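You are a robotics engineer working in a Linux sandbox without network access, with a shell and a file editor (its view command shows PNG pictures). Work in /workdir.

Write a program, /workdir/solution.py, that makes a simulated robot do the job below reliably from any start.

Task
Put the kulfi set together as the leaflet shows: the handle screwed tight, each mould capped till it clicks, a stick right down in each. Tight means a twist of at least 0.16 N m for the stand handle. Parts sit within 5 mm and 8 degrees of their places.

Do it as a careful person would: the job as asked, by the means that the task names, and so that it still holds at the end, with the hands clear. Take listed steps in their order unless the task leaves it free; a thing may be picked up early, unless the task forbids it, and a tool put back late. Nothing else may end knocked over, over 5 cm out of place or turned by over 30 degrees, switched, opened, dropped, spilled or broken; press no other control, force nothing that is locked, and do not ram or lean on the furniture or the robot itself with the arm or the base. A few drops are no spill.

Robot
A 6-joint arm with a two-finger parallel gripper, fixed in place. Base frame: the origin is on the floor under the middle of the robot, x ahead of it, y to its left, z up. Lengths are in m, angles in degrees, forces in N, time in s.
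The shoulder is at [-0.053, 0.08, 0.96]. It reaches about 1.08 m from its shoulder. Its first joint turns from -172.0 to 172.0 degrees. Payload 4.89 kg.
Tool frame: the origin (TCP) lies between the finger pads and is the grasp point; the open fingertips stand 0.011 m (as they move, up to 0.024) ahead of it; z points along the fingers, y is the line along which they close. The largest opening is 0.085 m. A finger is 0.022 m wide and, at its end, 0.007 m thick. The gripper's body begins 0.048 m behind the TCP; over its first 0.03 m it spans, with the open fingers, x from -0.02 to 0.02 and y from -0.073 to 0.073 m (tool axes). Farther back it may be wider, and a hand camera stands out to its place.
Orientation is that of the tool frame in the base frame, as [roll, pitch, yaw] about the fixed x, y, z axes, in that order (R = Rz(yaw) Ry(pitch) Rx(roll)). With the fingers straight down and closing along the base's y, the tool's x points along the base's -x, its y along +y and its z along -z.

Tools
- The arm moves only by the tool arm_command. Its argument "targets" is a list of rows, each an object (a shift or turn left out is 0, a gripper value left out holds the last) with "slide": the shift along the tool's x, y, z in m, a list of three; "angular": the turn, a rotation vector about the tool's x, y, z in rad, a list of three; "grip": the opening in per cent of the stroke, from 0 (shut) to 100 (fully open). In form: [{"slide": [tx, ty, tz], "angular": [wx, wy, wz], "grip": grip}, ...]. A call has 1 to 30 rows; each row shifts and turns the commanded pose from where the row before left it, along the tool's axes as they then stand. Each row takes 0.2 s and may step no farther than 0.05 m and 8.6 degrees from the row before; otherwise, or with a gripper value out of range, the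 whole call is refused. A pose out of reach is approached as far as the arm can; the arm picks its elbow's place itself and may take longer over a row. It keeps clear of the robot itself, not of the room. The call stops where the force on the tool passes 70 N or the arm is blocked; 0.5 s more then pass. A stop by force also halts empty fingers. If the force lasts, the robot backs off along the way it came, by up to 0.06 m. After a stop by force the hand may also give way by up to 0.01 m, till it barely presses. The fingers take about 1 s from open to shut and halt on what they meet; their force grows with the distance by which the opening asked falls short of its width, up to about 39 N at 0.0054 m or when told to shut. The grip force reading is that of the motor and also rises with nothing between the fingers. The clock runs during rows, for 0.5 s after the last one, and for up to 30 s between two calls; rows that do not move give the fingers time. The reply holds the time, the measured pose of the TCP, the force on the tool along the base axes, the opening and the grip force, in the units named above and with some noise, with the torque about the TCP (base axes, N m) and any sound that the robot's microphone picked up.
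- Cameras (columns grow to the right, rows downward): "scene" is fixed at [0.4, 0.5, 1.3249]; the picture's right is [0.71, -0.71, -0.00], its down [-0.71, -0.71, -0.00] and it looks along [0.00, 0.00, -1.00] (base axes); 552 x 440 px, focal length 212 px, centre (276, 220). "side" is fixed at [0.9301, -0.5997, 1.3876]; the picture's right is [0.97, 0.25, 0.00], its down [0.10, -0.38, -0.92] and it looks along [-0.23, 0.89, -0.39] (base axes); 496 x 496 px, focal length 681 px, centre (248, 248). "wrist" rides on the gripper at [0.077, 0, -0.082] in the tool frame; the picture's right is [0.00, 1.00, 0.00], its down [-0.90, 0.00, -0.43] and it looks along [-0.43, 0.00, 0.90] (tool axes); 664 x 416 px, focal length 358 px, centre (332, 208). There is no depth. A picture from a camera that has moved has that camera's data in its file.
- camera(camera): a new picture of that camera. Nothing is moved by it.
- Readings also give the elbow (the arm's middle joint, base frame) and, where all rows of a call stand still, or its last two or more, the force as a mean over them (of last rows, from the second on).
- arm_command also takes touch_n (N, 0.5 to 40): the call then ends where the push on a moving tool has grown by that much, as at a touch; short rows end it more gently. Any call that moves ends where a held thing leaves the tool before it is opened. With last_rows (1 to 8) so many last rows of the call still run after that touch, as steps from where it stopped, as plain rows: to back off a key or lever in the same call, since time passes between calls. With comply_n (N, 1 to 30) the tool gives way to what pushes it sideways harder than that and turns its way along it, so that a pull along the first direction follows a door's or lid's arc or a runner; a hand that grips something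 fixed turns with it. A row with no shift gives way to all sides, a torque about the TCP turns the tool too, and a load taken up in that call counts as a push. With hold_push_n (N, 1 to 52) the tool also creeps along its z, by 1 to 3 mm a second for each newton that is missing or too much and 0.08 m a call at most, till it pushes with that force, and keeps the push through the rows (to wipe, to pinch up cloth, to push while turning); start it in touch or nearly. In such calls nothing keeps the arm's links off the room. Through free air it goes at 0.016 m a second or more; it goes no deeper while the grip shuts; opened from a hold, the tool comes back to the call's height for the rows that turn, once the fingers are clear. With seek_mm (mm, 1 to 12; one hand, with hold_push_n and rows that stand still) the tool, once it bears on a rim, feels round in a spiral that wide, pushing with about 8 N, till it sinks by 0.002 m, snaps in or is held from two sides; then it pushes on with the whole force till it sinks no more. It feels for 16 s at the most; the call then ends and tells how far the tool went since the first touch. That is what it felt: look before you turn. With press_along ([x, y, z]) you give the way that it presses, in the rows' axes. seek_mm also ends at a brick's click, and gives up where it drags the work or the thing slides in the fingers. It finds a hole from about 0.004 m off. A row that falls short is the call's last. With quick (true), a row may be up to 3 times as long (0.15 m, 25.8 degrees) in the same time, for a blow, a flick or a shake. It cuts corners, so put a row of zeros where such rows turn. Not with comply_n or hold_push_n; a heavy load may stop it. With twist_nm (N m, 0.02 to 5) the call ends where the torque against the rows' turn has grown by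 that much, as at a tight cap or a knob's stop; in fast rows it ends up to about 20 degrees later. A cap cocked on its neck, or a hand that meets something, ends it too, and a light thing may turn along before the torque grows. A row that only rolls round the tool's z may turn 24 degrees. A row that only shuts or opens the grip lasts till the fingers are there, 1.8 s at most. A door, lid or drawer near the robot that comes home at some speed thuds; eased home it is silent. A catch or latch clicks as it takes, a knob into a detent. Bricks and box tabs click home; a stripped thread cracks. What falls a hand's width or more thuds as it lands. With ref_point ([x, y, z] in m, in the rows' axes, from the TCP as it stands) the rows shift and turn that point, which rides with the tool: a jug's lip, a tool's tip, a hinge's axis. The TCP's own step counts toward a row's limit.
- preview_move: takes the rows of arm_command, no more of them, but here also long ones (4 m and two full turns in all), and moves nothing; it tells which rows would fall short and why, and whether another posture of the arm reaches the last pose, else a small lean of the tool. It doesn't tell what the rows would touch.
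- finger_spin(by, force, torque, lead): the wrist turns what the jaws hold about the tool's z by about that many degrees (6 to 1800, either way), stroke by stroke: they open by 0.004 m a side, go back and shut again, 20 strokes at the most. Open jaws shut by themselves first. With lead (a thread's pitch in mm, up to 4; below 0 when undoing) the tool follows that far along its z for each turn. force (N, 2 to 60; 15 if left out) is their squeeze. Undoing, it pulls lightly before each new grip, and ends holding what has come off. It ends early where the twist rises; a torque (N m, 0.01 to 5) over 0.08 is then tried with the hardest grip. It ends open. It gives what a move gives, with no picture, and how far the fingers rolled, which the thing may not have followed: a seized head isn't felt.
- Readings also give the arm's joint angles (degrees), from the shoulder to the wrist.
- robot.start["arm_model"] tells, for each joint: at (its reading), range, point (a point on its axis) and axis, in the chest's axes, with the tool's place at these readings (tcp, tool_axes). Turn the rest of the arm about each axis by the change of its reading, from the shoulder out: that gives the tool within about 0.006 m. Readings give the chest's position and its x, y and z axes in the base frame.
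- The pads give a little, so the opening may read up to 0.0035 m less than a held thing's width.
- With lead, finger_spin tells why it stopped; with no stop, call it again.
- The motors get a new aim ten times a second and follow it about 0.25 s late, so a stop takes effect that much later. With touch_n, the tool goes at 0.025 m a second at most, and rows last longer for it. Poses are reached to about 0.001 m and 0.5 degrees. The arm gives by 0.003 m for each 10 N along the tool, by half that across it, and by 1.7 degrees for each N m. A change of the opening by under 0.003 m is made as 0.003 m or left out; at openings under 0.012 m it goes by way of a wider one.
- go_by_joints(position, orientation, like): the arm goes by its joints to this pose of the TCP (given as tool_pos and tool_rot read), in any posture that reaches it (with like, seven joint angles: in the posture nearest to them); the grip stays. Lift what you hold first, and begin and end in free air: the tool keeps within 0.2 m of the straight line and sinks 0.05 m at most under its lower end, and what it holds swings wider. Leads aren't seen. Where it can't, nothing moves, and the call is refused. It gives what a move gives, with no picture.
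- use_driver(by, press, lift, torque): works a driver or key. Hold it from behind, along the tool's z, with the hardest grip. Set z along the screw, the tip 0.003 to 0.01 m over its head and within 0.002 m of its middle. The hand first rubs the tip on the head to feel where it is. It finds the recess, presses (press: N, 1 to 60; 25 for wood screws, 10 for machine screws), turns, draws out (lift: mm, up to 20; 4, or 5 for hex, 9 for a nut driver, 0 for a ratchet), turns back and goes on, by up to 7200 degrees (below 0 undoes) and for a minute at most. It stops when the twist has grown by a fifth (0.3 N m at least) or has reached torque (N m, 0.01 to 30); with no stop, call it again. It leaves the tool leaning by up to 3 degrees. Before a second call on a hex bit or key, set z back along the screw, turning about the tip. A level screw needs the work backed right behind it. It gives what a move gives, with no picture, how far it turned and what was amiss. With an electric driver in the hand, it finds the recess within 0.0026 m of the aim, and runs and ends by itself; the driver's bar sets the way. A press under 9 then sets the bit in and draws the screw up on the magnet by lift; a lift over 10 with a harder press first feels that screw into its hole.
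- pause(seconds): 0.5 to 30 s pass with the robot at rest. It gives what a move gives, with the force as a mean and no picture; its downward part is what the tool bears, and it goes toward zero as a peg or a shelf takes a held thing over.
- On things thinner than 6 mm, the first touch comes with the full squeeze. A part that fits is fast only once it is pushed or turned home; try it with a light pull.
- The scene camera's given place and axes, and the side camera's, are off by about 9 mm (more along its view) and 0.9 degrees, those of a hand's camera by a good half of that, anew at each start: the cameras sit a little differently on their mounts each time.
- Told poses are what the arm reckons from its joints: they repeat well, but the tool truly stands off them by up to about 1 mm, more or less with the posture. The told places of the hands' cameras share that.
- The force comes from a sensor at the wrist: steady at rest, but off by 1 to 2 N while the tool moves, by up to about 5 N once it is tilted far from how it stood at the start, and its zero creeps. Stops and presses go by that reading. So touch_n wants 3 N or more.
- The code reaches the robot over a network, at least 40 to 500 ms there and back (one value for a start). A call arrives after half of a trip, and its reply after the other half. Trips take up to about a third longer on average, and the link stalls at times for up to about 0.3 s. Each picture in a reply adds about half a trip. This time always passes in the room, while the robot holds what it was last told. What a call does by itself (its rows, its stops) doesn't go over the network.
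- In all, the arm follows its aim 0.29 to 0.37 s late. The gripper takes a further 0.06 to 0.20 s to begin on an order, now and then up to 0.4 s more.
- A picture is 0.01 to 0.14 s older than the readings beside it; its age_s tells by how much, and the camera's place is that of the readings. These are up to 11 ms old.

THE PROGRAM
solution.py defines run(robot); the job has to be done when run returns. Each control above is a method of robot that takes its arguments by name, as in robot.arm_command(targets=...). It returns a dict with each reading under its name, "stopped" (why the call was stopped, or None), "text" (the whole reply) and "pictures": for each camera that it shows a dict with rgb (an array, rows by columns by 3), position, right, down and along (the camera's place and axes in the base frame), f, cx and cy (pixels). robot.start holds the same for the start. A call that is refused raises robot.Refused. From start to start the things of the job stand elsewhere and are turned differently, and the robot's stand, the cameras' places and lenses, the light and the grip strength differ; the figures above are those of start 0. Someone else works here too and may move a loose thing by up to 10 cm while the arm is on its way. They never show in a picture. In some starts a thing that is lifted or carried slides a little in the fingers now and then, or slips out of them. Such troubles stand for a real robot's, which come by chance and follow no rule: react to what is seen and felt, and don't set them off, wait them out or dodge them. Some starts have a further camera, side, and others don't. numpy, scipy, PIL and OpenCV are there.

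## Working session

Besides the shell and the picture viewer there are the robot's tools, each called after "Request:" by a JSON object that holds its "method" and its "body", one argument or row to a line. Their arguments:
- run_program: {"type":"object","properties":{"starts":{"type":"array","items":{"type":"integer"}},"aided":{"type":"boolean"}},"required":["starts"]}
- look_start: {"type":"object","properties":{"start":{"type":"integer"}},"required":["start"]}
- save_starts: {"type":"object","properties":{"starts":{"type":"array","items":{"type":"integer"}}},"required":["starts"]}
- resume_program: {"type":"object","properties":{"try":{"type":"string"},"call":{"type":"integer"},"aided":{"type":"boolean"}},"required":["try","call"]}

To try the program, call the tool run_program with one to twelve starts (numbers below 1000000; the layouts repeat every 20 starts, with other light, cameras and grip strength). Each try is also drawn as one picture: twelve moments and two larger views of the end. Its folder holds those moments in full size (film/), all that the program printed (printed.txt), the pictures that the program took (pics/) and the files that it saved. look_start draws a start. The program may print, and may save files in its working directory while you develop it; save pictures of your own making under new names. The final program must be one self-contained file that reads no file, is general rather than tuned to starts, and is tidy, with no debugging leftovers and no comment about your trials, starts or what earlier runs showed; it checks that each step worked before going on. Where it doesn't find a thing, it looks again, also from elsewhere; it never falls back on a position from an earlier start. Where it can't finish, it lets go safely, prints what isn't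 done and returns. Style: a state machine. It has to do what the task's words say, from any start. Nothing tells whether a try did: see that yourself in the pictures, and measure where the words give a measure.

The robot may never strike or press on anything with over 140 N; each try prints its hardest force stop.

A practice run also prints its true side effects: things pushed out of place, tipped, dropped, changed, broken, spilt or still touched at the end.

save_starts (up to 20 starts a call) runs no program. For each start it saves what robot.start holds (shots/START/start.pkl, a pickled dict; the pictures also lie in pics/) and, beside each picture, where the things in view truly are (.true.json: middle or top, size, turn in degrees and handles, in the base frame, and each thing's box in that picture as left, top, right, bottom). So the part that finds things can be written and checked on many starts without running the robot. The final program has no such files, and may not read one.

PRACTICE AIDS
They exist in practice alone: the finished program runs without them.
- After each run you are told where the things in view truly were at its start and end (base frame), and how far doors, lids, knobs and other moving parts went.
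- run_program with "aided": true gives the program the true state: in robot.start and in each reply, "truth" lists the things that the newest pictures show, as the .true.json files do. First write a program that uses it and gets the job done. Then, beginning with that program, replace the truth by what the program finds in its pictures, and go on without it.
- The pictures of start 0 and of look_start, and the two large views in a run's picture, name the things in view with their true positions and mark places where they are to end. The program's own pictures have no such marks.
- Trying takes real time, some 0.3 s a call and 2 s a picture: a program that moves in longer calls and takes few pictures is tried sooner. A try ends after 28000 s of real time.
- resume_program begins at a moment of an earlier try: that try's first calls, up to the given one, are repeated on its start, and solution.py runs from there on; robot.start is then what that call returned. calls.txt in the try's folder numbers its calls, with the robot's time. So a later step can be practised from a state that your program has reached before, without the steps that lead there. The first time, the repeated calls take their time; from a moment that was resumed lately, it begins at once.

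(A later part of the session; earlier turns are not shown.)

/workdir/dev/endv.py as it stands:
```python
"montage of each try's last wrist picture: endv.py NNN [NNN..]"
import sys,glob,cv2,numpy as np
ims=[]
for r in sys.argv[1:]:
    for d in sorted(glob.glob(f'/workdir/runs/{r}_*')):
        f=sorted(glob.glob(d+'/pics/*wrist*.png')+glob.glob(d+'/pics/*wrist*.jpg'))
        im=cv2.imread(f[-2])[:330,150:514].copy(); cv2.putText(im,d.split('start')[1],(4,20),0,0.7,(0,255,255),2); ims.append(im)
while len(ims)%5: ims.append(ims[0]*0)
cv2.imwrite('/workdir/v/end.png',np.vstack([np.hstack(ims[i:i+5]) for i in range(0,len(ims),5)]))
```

View /workdir/runs/052_start62023/film.png

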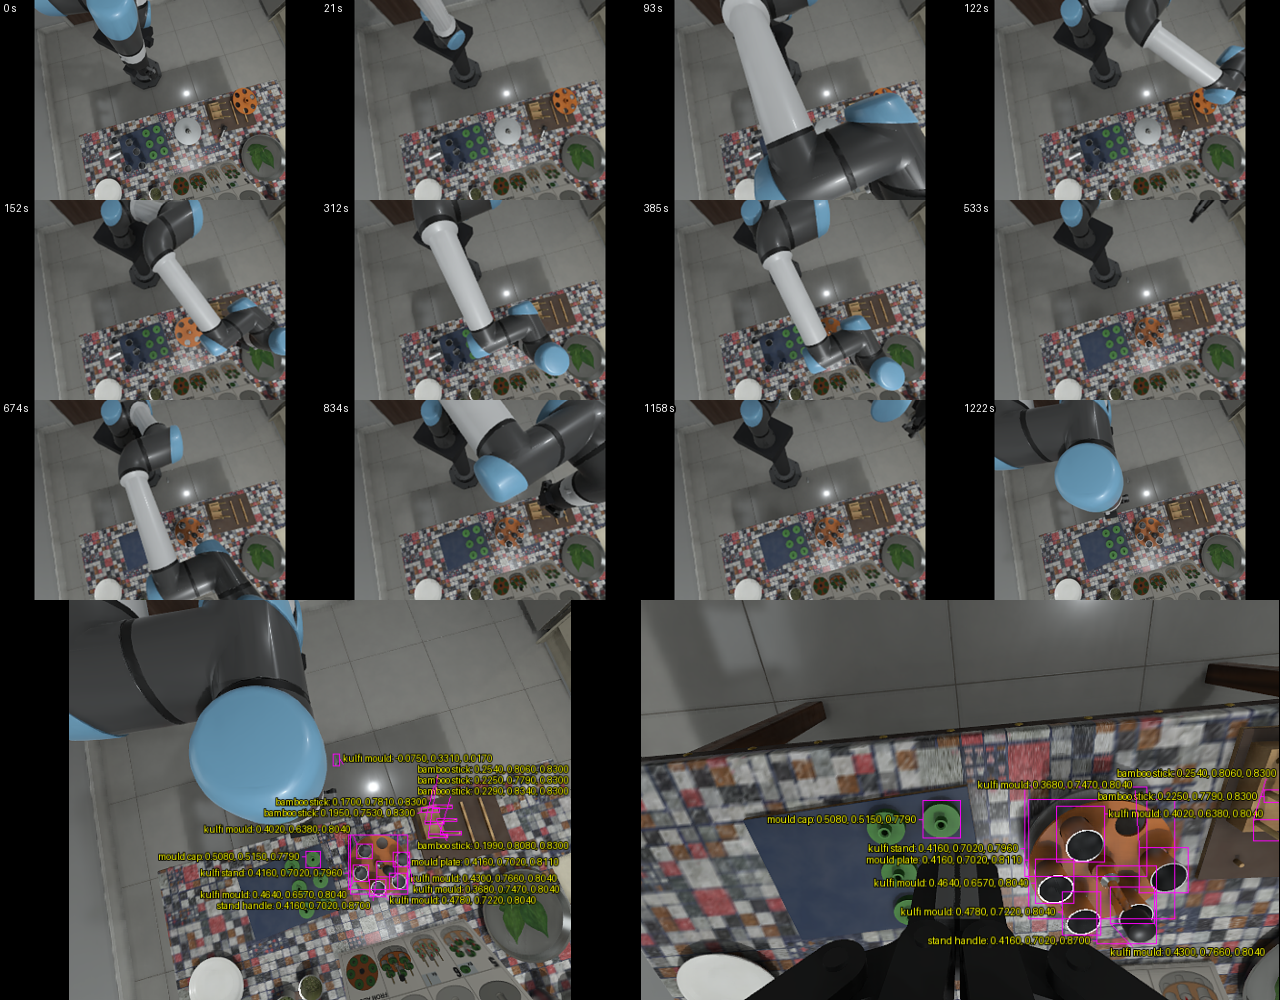

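View /workdir/v/s.png

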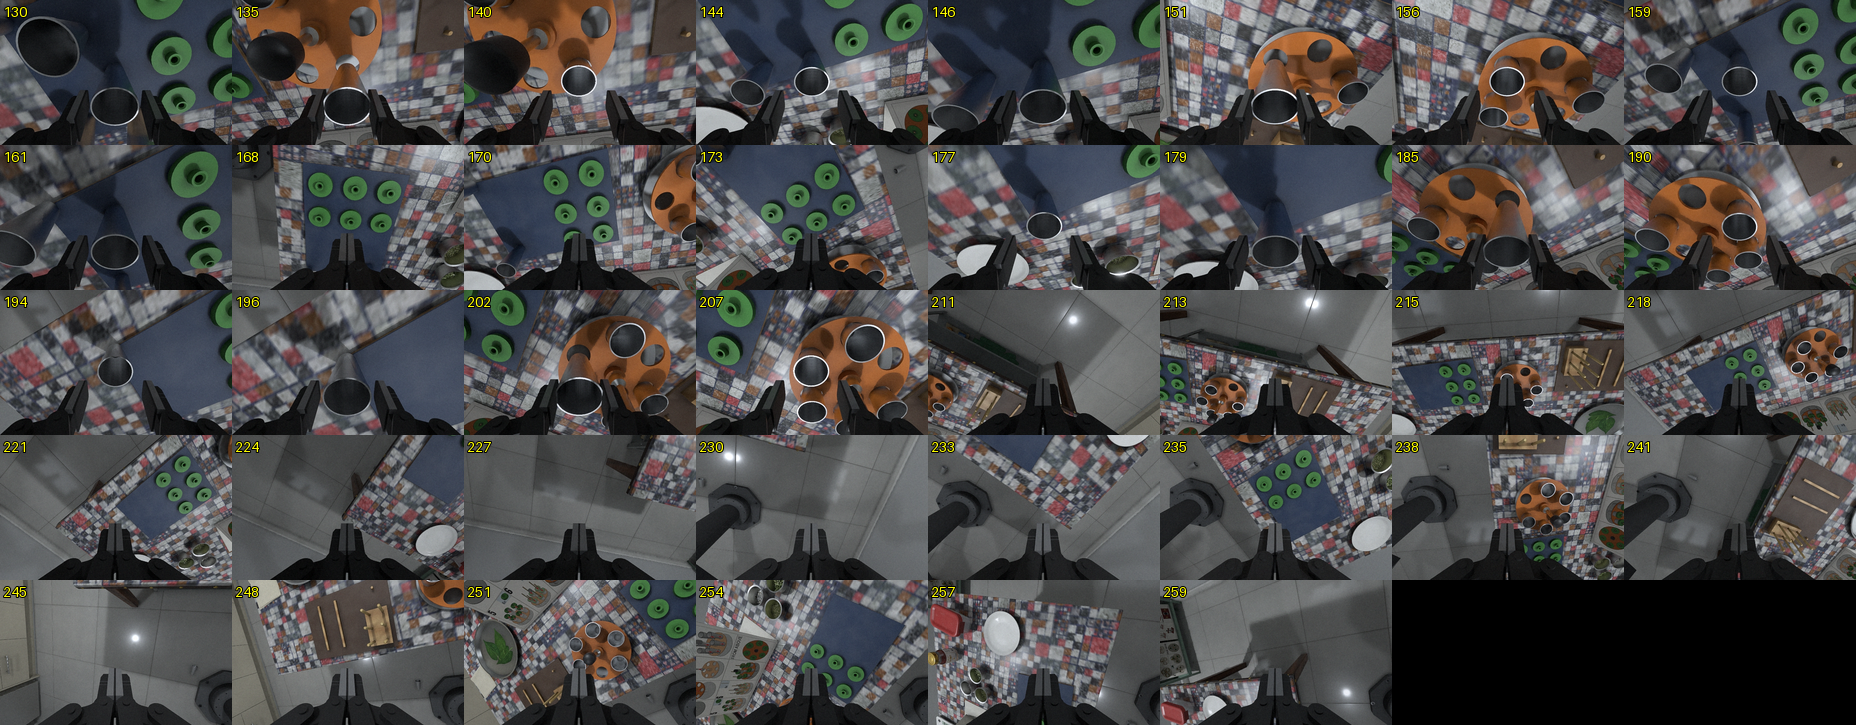

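View /workdir/v/end.png

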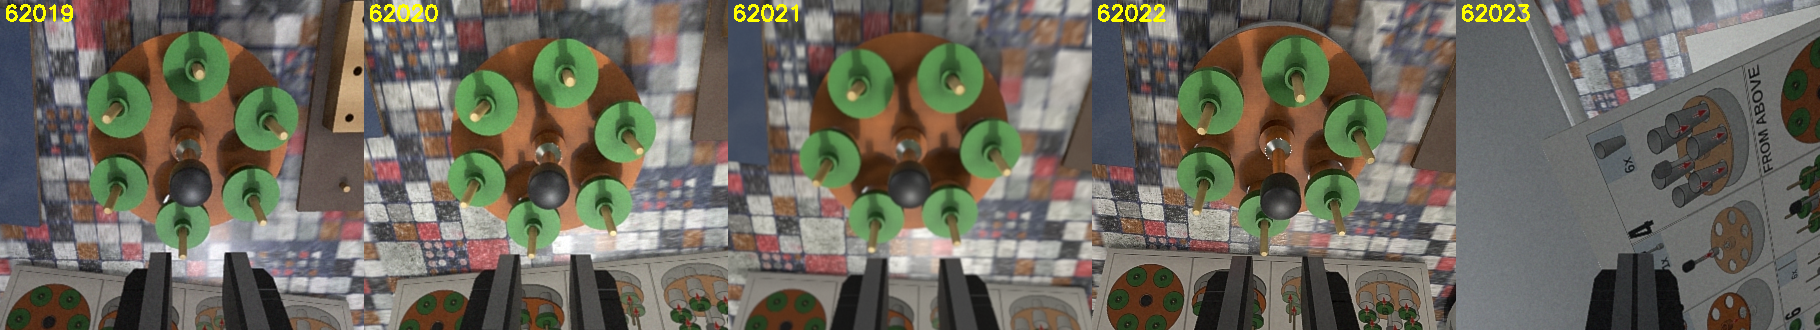

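Request:
{"method": "run_program", "body": {
  "starts": [62024,62025,62026,62027,62029]
}}

```text
start 62024: the program ran to its end; ended at 893 s after 417 calls; force stops 0; side effects: none; picture: runs/053_start62024/film.png
truly, at the start (base frame, m): kulfi stand middle [0.385, 0.591, 0.796], turned 13.0 degrees; mould plate middle [0.167, 0.881, 0.787], turned -80.0 degrees; kulfi mould middle [0.544, 0.287, 0.805], turned -48.0 degrees; bamboo stick middle [0.154, 0.669, 0.83], turned -46.0 degrees; kulfi mould middle [0.598, 0.335, 0.805], turned -48.0 degrees; bamboo stick middle [0.183, 0.696, 0.83], turned -46.0 degrees; kulfi mould middle [0.661, 0.404, 0.805], turned -27.0 degrees; bamboo stick middle [0.212, 0.724, 0.83], turned -46.0 degrees; kulfi mould middle [0.567, 0.225, 0.805], turned -28.0 degrees; bamboo stick middle [0.18, 0.641, 0.83], turned -46.0 degrees; kulfi mould middle [0.741, 0.26, 0.777], turned -122.0 degrees; bamboo stick middle [0.209, 0.669, 0.83], turned -46.0 degrees; kulfi mould middle [0.732, 0.332, 0.805], turned 59.0 degrees; bamboo stick middle [0.238, 0.696, 0.83], turned -46.0 degrees; stand handle middle [0.282, 0.764, 0.818], turned -46.0 degrees; mould cap middle [0.445, 0.397, 0.779], turned -48.0 degrees
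truly, at the end (base frame, m): kulfi stand middle [0.385, 0.591, 0.796], turned 13.0 degrees; mould plate middle [0.385, 0.591, 0.811], turned -107.0 degrees; kulfi mould middle [0.34, 0.638, 0.804], turned 58.0 degrees; bamboo stick middle [0.364, 0.527, 0.834], turned -67.0 degrees; kulfi mould middle [0.405, 0.653, 0.804], turned -43.0 degrees; bamboo stick middle [0.32, 0.575, 0.833], turned -57.0 degrees; kulfi mould middle [0.449, 0.604, 0.804], turned 102.0 degrees; bamboo stick middle [0.431, 0.542, 0.833], turned -27.0 degrees; kulfi mould middle [0.43, 0.542, 0.804], turned 48.0 degrees; bamboo stick middle [0.34, 0.637, 0.834], turned -67.0 degrees; kulfi mould middle [0.32, 0.575, 0.804], turned -30.0 degrees; bamboo stick middle [0.449, 0.604, 0.833], turned -63.0 degrees; kulfi mould middle [0.365, 0.527, 0.804], turned 29.0 degrees; bamboo stick middle [0.404, 0.653, 0.833], turned -52.0 degrees; stand handle middle [0.385, 0.591, 0.87], turned -61.0 degrees; mould cap middle [0.34, 0.638, 0.845], turned 30.0 degrees
The kulfi set is put together.

start 62025: the program ran to its end; ended at 842 s after 442 calls; force stops 0; side effects: none; picture: runs/053_start62025/film.png
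truly, at the start (base frame, m): kulfi stand middle [0.392, 0.742, 0.796], turned -34.0 degrees; mould plate middle [-0.023, 0.965, 0.781], turned 120.0 degrees; kulfi mould middle [0.537, 0.37, 0.805], turned -162.0 degrees; bamboo stick middle [0.099, 0.779, 0.83], turned -45.0 degrees; kulfi mould middle [0.58, 0.474, 0.805], turned -40.0 degrees; bamboo stick middle [0.127, 0.808, 0.83], turned -45.0 degrees; kulfi mould middle [0.626, 0.529, 0.805], turned -40.0 degrees; bamboo stick middle [0.156, 0.836, 0.83], turned -45.0 degrees; kulfi mould middle [0.612, 0.348, 0.805], turned 56.0 degrees; bamboo stick middle [0.126, 0.752, 0.83], turned -45.0 degrees; kulfi mould middle [0.636, 0.427, 0.805], turned -40.0 degrees; bamboo stick middle [0.154, 0.781, 0.83], turned -45.0 degrees; kulfi mould middle [0.67, 0.486, 0.805], turned 45.0 degrees; bamboo stick middle [0.183, 0.809, 0.83], turned -45.0 degrees; stand handle middle [0.209, 0.943, 0.778], turned -33.0 degrees; mould cap middle [0.377, 0.506, 0.777], turned 61.0 degrees
truly, at the end (base frame, m): kulfi stand middle [0.392, 0.742, 0.796], turned -34.0 degrees; mould plate middle [0.392, 0.742, 0.811], turned 86.0 degrees; kulfi mould middle [0.331, 0.714, 0.804], turned -123.0 degrees; bamboo stick middle [0.331, 0.714, 0.833], turned -61.0 degrees; kulfi mould middle [0.452, 0.77, 0.804], turned -60.0 degrees; bamboo stick middle [0.387, 0.677, 0.834], turned -133.0 degrees; kulfi mould middle [0.397, 0.807, 0.804], turned -91.0 degrees; bamboo stick middle [0.338, 0.778, 0.833], turned -73.0 degrees; kulfi mould middle [0.387, 0.676, 0.804], turned 95.0 degrees; bamboo stick middle [0.446, 0.706, 0.833], turned -138.0 degrees; kulfi mould middle [0.447, 0.706, 0.804], turned 40.0 degrees; bamboo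 stick middle [0.451, 0.77, 0.833], turned -67.0 degrees; kulfi mould middle [0.337, 0.779, 0.804], turned 23.0 degrees; bamboo stick middle [0.397, 0.807, 0.833], turned -60.0 degrees; stand handle middle [0.392, 0.742, 0.87], turned -108.0 degrees; mould cap middle [0.337, 0.779, 0.845], turned 146.0 degrees
stick: the stick slipped out of the fingers
The kulfi set is put together.

start 62026: the program ran to its end; ended at 790 s after 437 calls; force stops 0; side effects: none; picture: runs/053_start62026/film.png
truly, at the start (base frame, m): kulfi stand middle [0.475, 0.659, 0.796], turned -31.0 degrees; mould plate middle [0.121, 0.926, 0.787], turned -158.0 degrees; kulfi mould middle [0.639, 0.349, 0.805], turned 173.0 degrees; bamboo stick middle [0.213, 0.767, 0.83], turned -45.0 degrees; kulfi mould middle [0.713, 0.38, 0.805], turned -46.0 degrees; bamboo stick middle [0.241, 0.795, 0.83], turned -45.0 degrees; kulfi mould middle [0.74, 0.477, 0.805], turned 172.0 degrees; bamboo stick middle [0.269, 0.823, 0.83], turned -45.0 degrees; kulfi mould middle [0.678, 0.262, 0.805], turned -6.0 degrees; bamboo stick middle [0.24, 0.74, 0.83], turned -45.0 degrees; kulfi mould middle [0.816, 0.329, 0.777], turned 73.0 degrees; bamboo stick middle [0.268, 0.768, 0.83], turned -45.0 degrees; kulfi mould middle [0.78, 0.411, 0.805], turned -45.0 degrees; bamboo stick middle [0.296, 0.797, 0.83], turned -45.0 degrees; stand handle middle [0.345, 0.838, 0.781], turned 80.0 degrees; mould cap middle [0.521, 0.466, 0.779], turned -45.0 degrees
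truly, at the end (base frame, m): kulfi stand middle [0.415, 0.683, 0.796], turned -34.0 degrees; mould plate middle [0.414, 0.684, 0.811], turned 146.0 degrees; kulfi mould middle [0.473, 0.712, 0.804], turned 136.0 degrees; bamboo stick middle [0.409, 0.618, 0.833], turned -61.0 degrees; kulfi mould middle [0.36, 0.72, 0.804], turned -61.0 degrees; bamboo stick middle [0.354, 0.654, 0.833], turned -54.0 degrees; kulfi mould middle [0.418, 0.749, 0.804], turned 115.0 degrees; bamboo stick middle [0.469, 0.647, 0.833], turned -102.0 degrees; kulfi mould middle [0.355, 0.654, 0.804], turned 63.0 degrees; bamboo stick middle [0.36, 0.72, 0.833], turned -53.0 degrees; kulfi mould middle [0.41, 0.618, 0.804], turned 167.0 degrees; bamboo stick middle [0.472, 0.711, 0.834], turned -55.0 degrees; kulfi mould middle [0.47, 0.647, 0.804], turned -35.0 degrees; bamboo stick middle [0.418, 0.748, 0.833], turned -49.0 degrees; stand handle middle [0.415, 0.683, 0.87], turned -52.0 degrees; mould cap middle [0.36, 0.72, 0.845], turned 29.0 degrees
survey: the stand is not where it was
The kulfi set is put together.

start 62027: the program ran to its end; ended at 865 s after 454 calls; force stops 0; side effects: none; picture: runs/053_start62027/film.png
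truly, at the start (base frame, m): kulfi stand middle [0.347, 0.646, 0.796], turned -142.0 degrees; mould plate middle [0.061, 0.917, 0.787], turned 3.0 degrees; kulfi mould middle [0.525, 0.306, 0.805], turned -143.0 degrees; bamboo stick middle [0.132, 0.726, 0.83], turned -36.0 degrees; kulfi mould middle [0.571, 0.377, 0.805], turned -45.0 degrees; bamboo stick middle [0.156, 0.759, 0.83], turned -36.0 degrees; kulfi mould middle [0.652, 0.436, 0.805], turned -154.0 degrees; bamboo stick middle [0.179, 0.791, 0.83], turned -36.0 degrees; kulfi mould middle [0.574, 0.26, 0.805], turned 91.0 degrees; bamboo stick middle [0.163, 0.704, 0.83], turned -36.0 degrees; kulfi mould middle [0.632, 0.345, 0.805], turned 78.0 degrees; bamboo stick middle [0.187, 0.736, 0.83], turned -36.0 degrees; kulfi mould middle [0.723, 0.435, 0.777], turned -47.0 degrees; bamboo stick middle [0.21, 0.769, 0.83], turned -36.0 degrees; stand handle middle [0.191, 0.831, 0.781], turned 138.0 degrees; mould cap middle [0.37, 0.446, 0.777], turned 85.0 degrees
truly, at the end (base frame, m): kulfi stand middle [0.347, 0.646, 0.796], turned -142.0 degrees; mould plate middle [0.346, 0.646, 0.811], turned -22.0 degrees; kulfi mould middle [0.398, 0.686, 0.804], turned -45.0 degrees; bamboo stick middle [0.292, 0.606, 0.833], turned -52.0 degrees; kulfi mould middle [0.283, 0.671, 0.804], turned -64.0 degrees; bamboo stick middle [0.353, 0.58, 0.834], turned -58.0 degrees; kulfi mould middle [0.338, 0.711, 0.804], turned 142.0 degrees; bamboo stick middle [0.283, 0.67, 0.833], turned -82.0 degrees; kulfi mould middle [0.293, 0.605, 0.804], turned 85.0 degrees; bamboo stick middle [0.404, 0.621, 0.833], turned -125.0 degrees; kulfi mould middle [0.354, 0.58, 0.804], turned 118.0 degrees; bamboo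 stick middle [0.397, 0.686, 0.833], turned -52.0 degrees; kulfi mould middle [0.405, 0.621, 0.804], turned 21.0 degrees; bamboo stick middle [0.337, 0.711, 0.834], turned -87.0 degrees; stand handle middle [0.347, 0.646, 0.87], turned -130.0 degrees; mould cap middle [0.398, 0.686, 0.845], turned 161.0 degrees
mould: the mould is not where it was
mould: the mould slipped out of the fingers
The kulfi set is put together.

start 62029: the program ran to its end; ended at 946 s after 485 calls; force stops 0; side effects: none; picture: runs/053_start62029/film.png
truly, at the start (base frame, m): kulfi stand middle [0.388, 0.627, 0.796], turned -47.0 degrees; mould plate middle [-0.02, 0.909, 0.781], turned 27.0 degrees; kulfi mould middle [0.558, 0.339, 0.805], turned -36.0 degrees; bamboo stick middle [0.129, 0.731, 0.83], turned -37.0 degrees; kulfi mould middle [0.601, 0.397, 0.805], turned -36.0 degrees; bamboo stick middle [0.153, 0.763, 0.83], turned -37.0 degrees; kulfi mould middle [0.643, 0.455, 0.805], turned -36.0 degrees; bamboo stick middle [0.177, 0.795, 0.83], turned -37.0 degrees; kulfi mould middle [0.602, 0.273, 0.805], turned -45.0 degrees; bamboo stick middle [0.16, 0.709, 0.83], turned -37.0 degrees; kulfi mould middle [0.66, 0.353, 0.805], turned -36.0 degrees; bamboo stick middle [0.184, 0.741, 0.83], turned -37.0 degrees; kulfi mould middle [0.703, 0.411, 0.805], turned -36.0 degrees; bamboo stick middle [0.207, 0.773, 0.83], turned -37.0 degrees; stand handle middle [0.207, 0.876, 0.781], turned -82.0 degrees; mould cap middle [0.439, 0.426, 0.779], turned -36.0 degrees
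truly, at the end (base frame, m): kulfi stand middle [0.389, 0.627, 0.796], turned -47.0 degrees; mould plate middle [0.389, 0.628, 0.811], turned -47.0 degrees; kulfi mould middle [0.344, 0.676, 0.804], turned -63.0 degrees; bamboo stick middle [0.369, 0.565, 0.833], turned -59.0 degrees; kulfi mould middle [0.452, 0.643, 0.804], turned 98.0 degrees; bamboo stick middle [0.324, 0.611, 0.833], turned -53.0 degrees; kulfi mould middle [0.407, 0.69, 0.804], turned -155.0 degrees; bamboo stick middle [0.433, 0.579, 0.833], turned -23.0 degrees; kulfi mould middle [0.369, 0.565, 0.804], turned 9.0 degrees; bamboo stick middle [0.344, 0.675, 0.833], turned -62.0 degrees; kulfi mould middle [0.324, 0.612, 0.804], turned 2.0 degrees; bamboo stick middle [0.452, 0.642, 0.833], turned -59.0 degrees; kulfi mould middle [0.434, 0.58, 0.804], turned 32.0 degrees; bamboo stick middle [0.407, 0.69, 0.833], turned -48.0 degrees; stand handle middle [0.389, 0.627, 0.87], turned -30.0 degrees; mould cap middle [0.344, 0.676, 0.845], turned 28.0 degrees
mould: the mould is not where it was
The kulfi set is put together.
```

```bash
cd /workdir; md5sum solution.py dev/final_v3.py; python dev/endv.py 053; n=0; for d in runs/05[0-3]_*; do cmp -s $d/solution.py solution.py && n=$((n+1)); done; echo "same file in $n tries"; grep -c "put together" runs/05[0-3]_*/printed.txt | grep -c ":1"; grep -H "slipped" runs/05[0-3]_*/printed.txt; grep -n "LOG\|DEV\|pickle\|open(" solution.py; tail -4 solution.py
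```

```text
e39a7e47da5fbc5dceac187c550b54d4  solution.py
e39a7e47da5fbc5dceac187c550b54d4  dev/final_v3.py
same file in 20 tries
19
runs/050_start62013/printed.txt:cap: the cap slipped out of the fingers
runs/051_start62016/printed.txt:mould: the mould slipped out of the fingers
runs/051_start62016/printed.txt:mould: the mould slipped out of the fingers
runs/051_start62017/printed.txt:mould: the mould slipped out of the fingers
runs/052_start62023/printed.txt:mould: the mould slipped out of the fingers
runs/053_start62025/printed.txt:stick: the stick slipped out of the fingers
runs/053_start62027/printed.txt:mould: the mould slipped out of the fingers


def run(robot):
    Job(robot).run()
```

View /workdir/v/end.png

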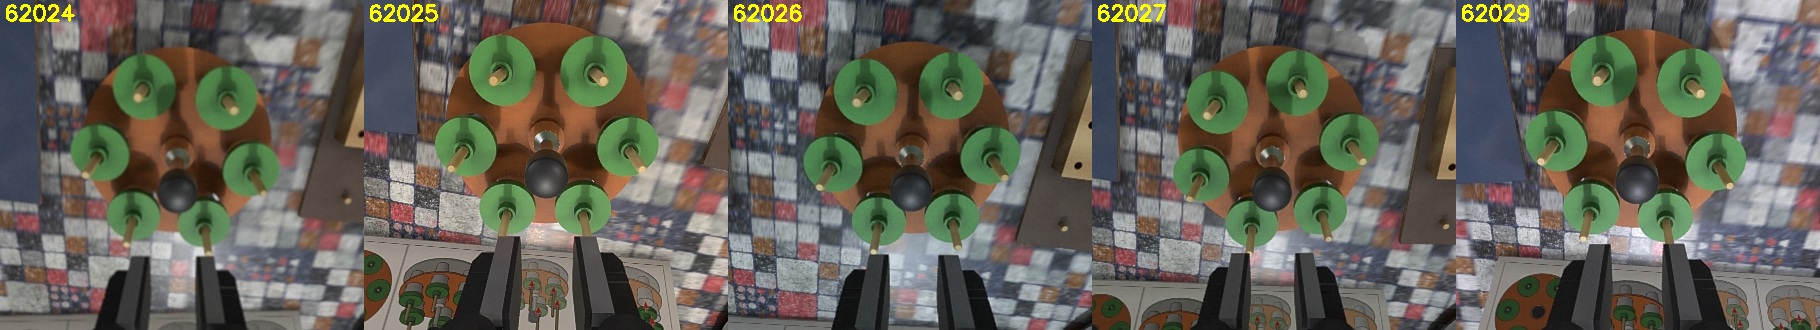

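```bash
cd /workdir && md5sum solution.py dev/final_v3.py && wc -l solution.py && python3 -c "import ast;ast.parse(open('solution.py').read());print('parses')" && grep -nE "open\(|pickle|imread|imwrite|np\.load|np\.save|truth|^import|^from" solution.py; ls; ls -dt */ | head
```

```text
e39a7e47da5fbc5dceac187c550b54d4  solution.py
e39a7e47da5fbc5dceac187c550b54d4  dev/final_v3.py
2060 solution.py
parses
8:import collections
9:import enum
10:import functools
11:import itertools
12:from dataclasses import dataclass
14:import cv2
15:import numpy as np
16:from scipy import ndimage
17:from scipy.optimize import least_squares
18:from scipy.spatial.transform import Rotation
dev
pics
runs
shots
solution.py
start0
v
runs/
dev/
v/
shots/
pics/
start0/
```

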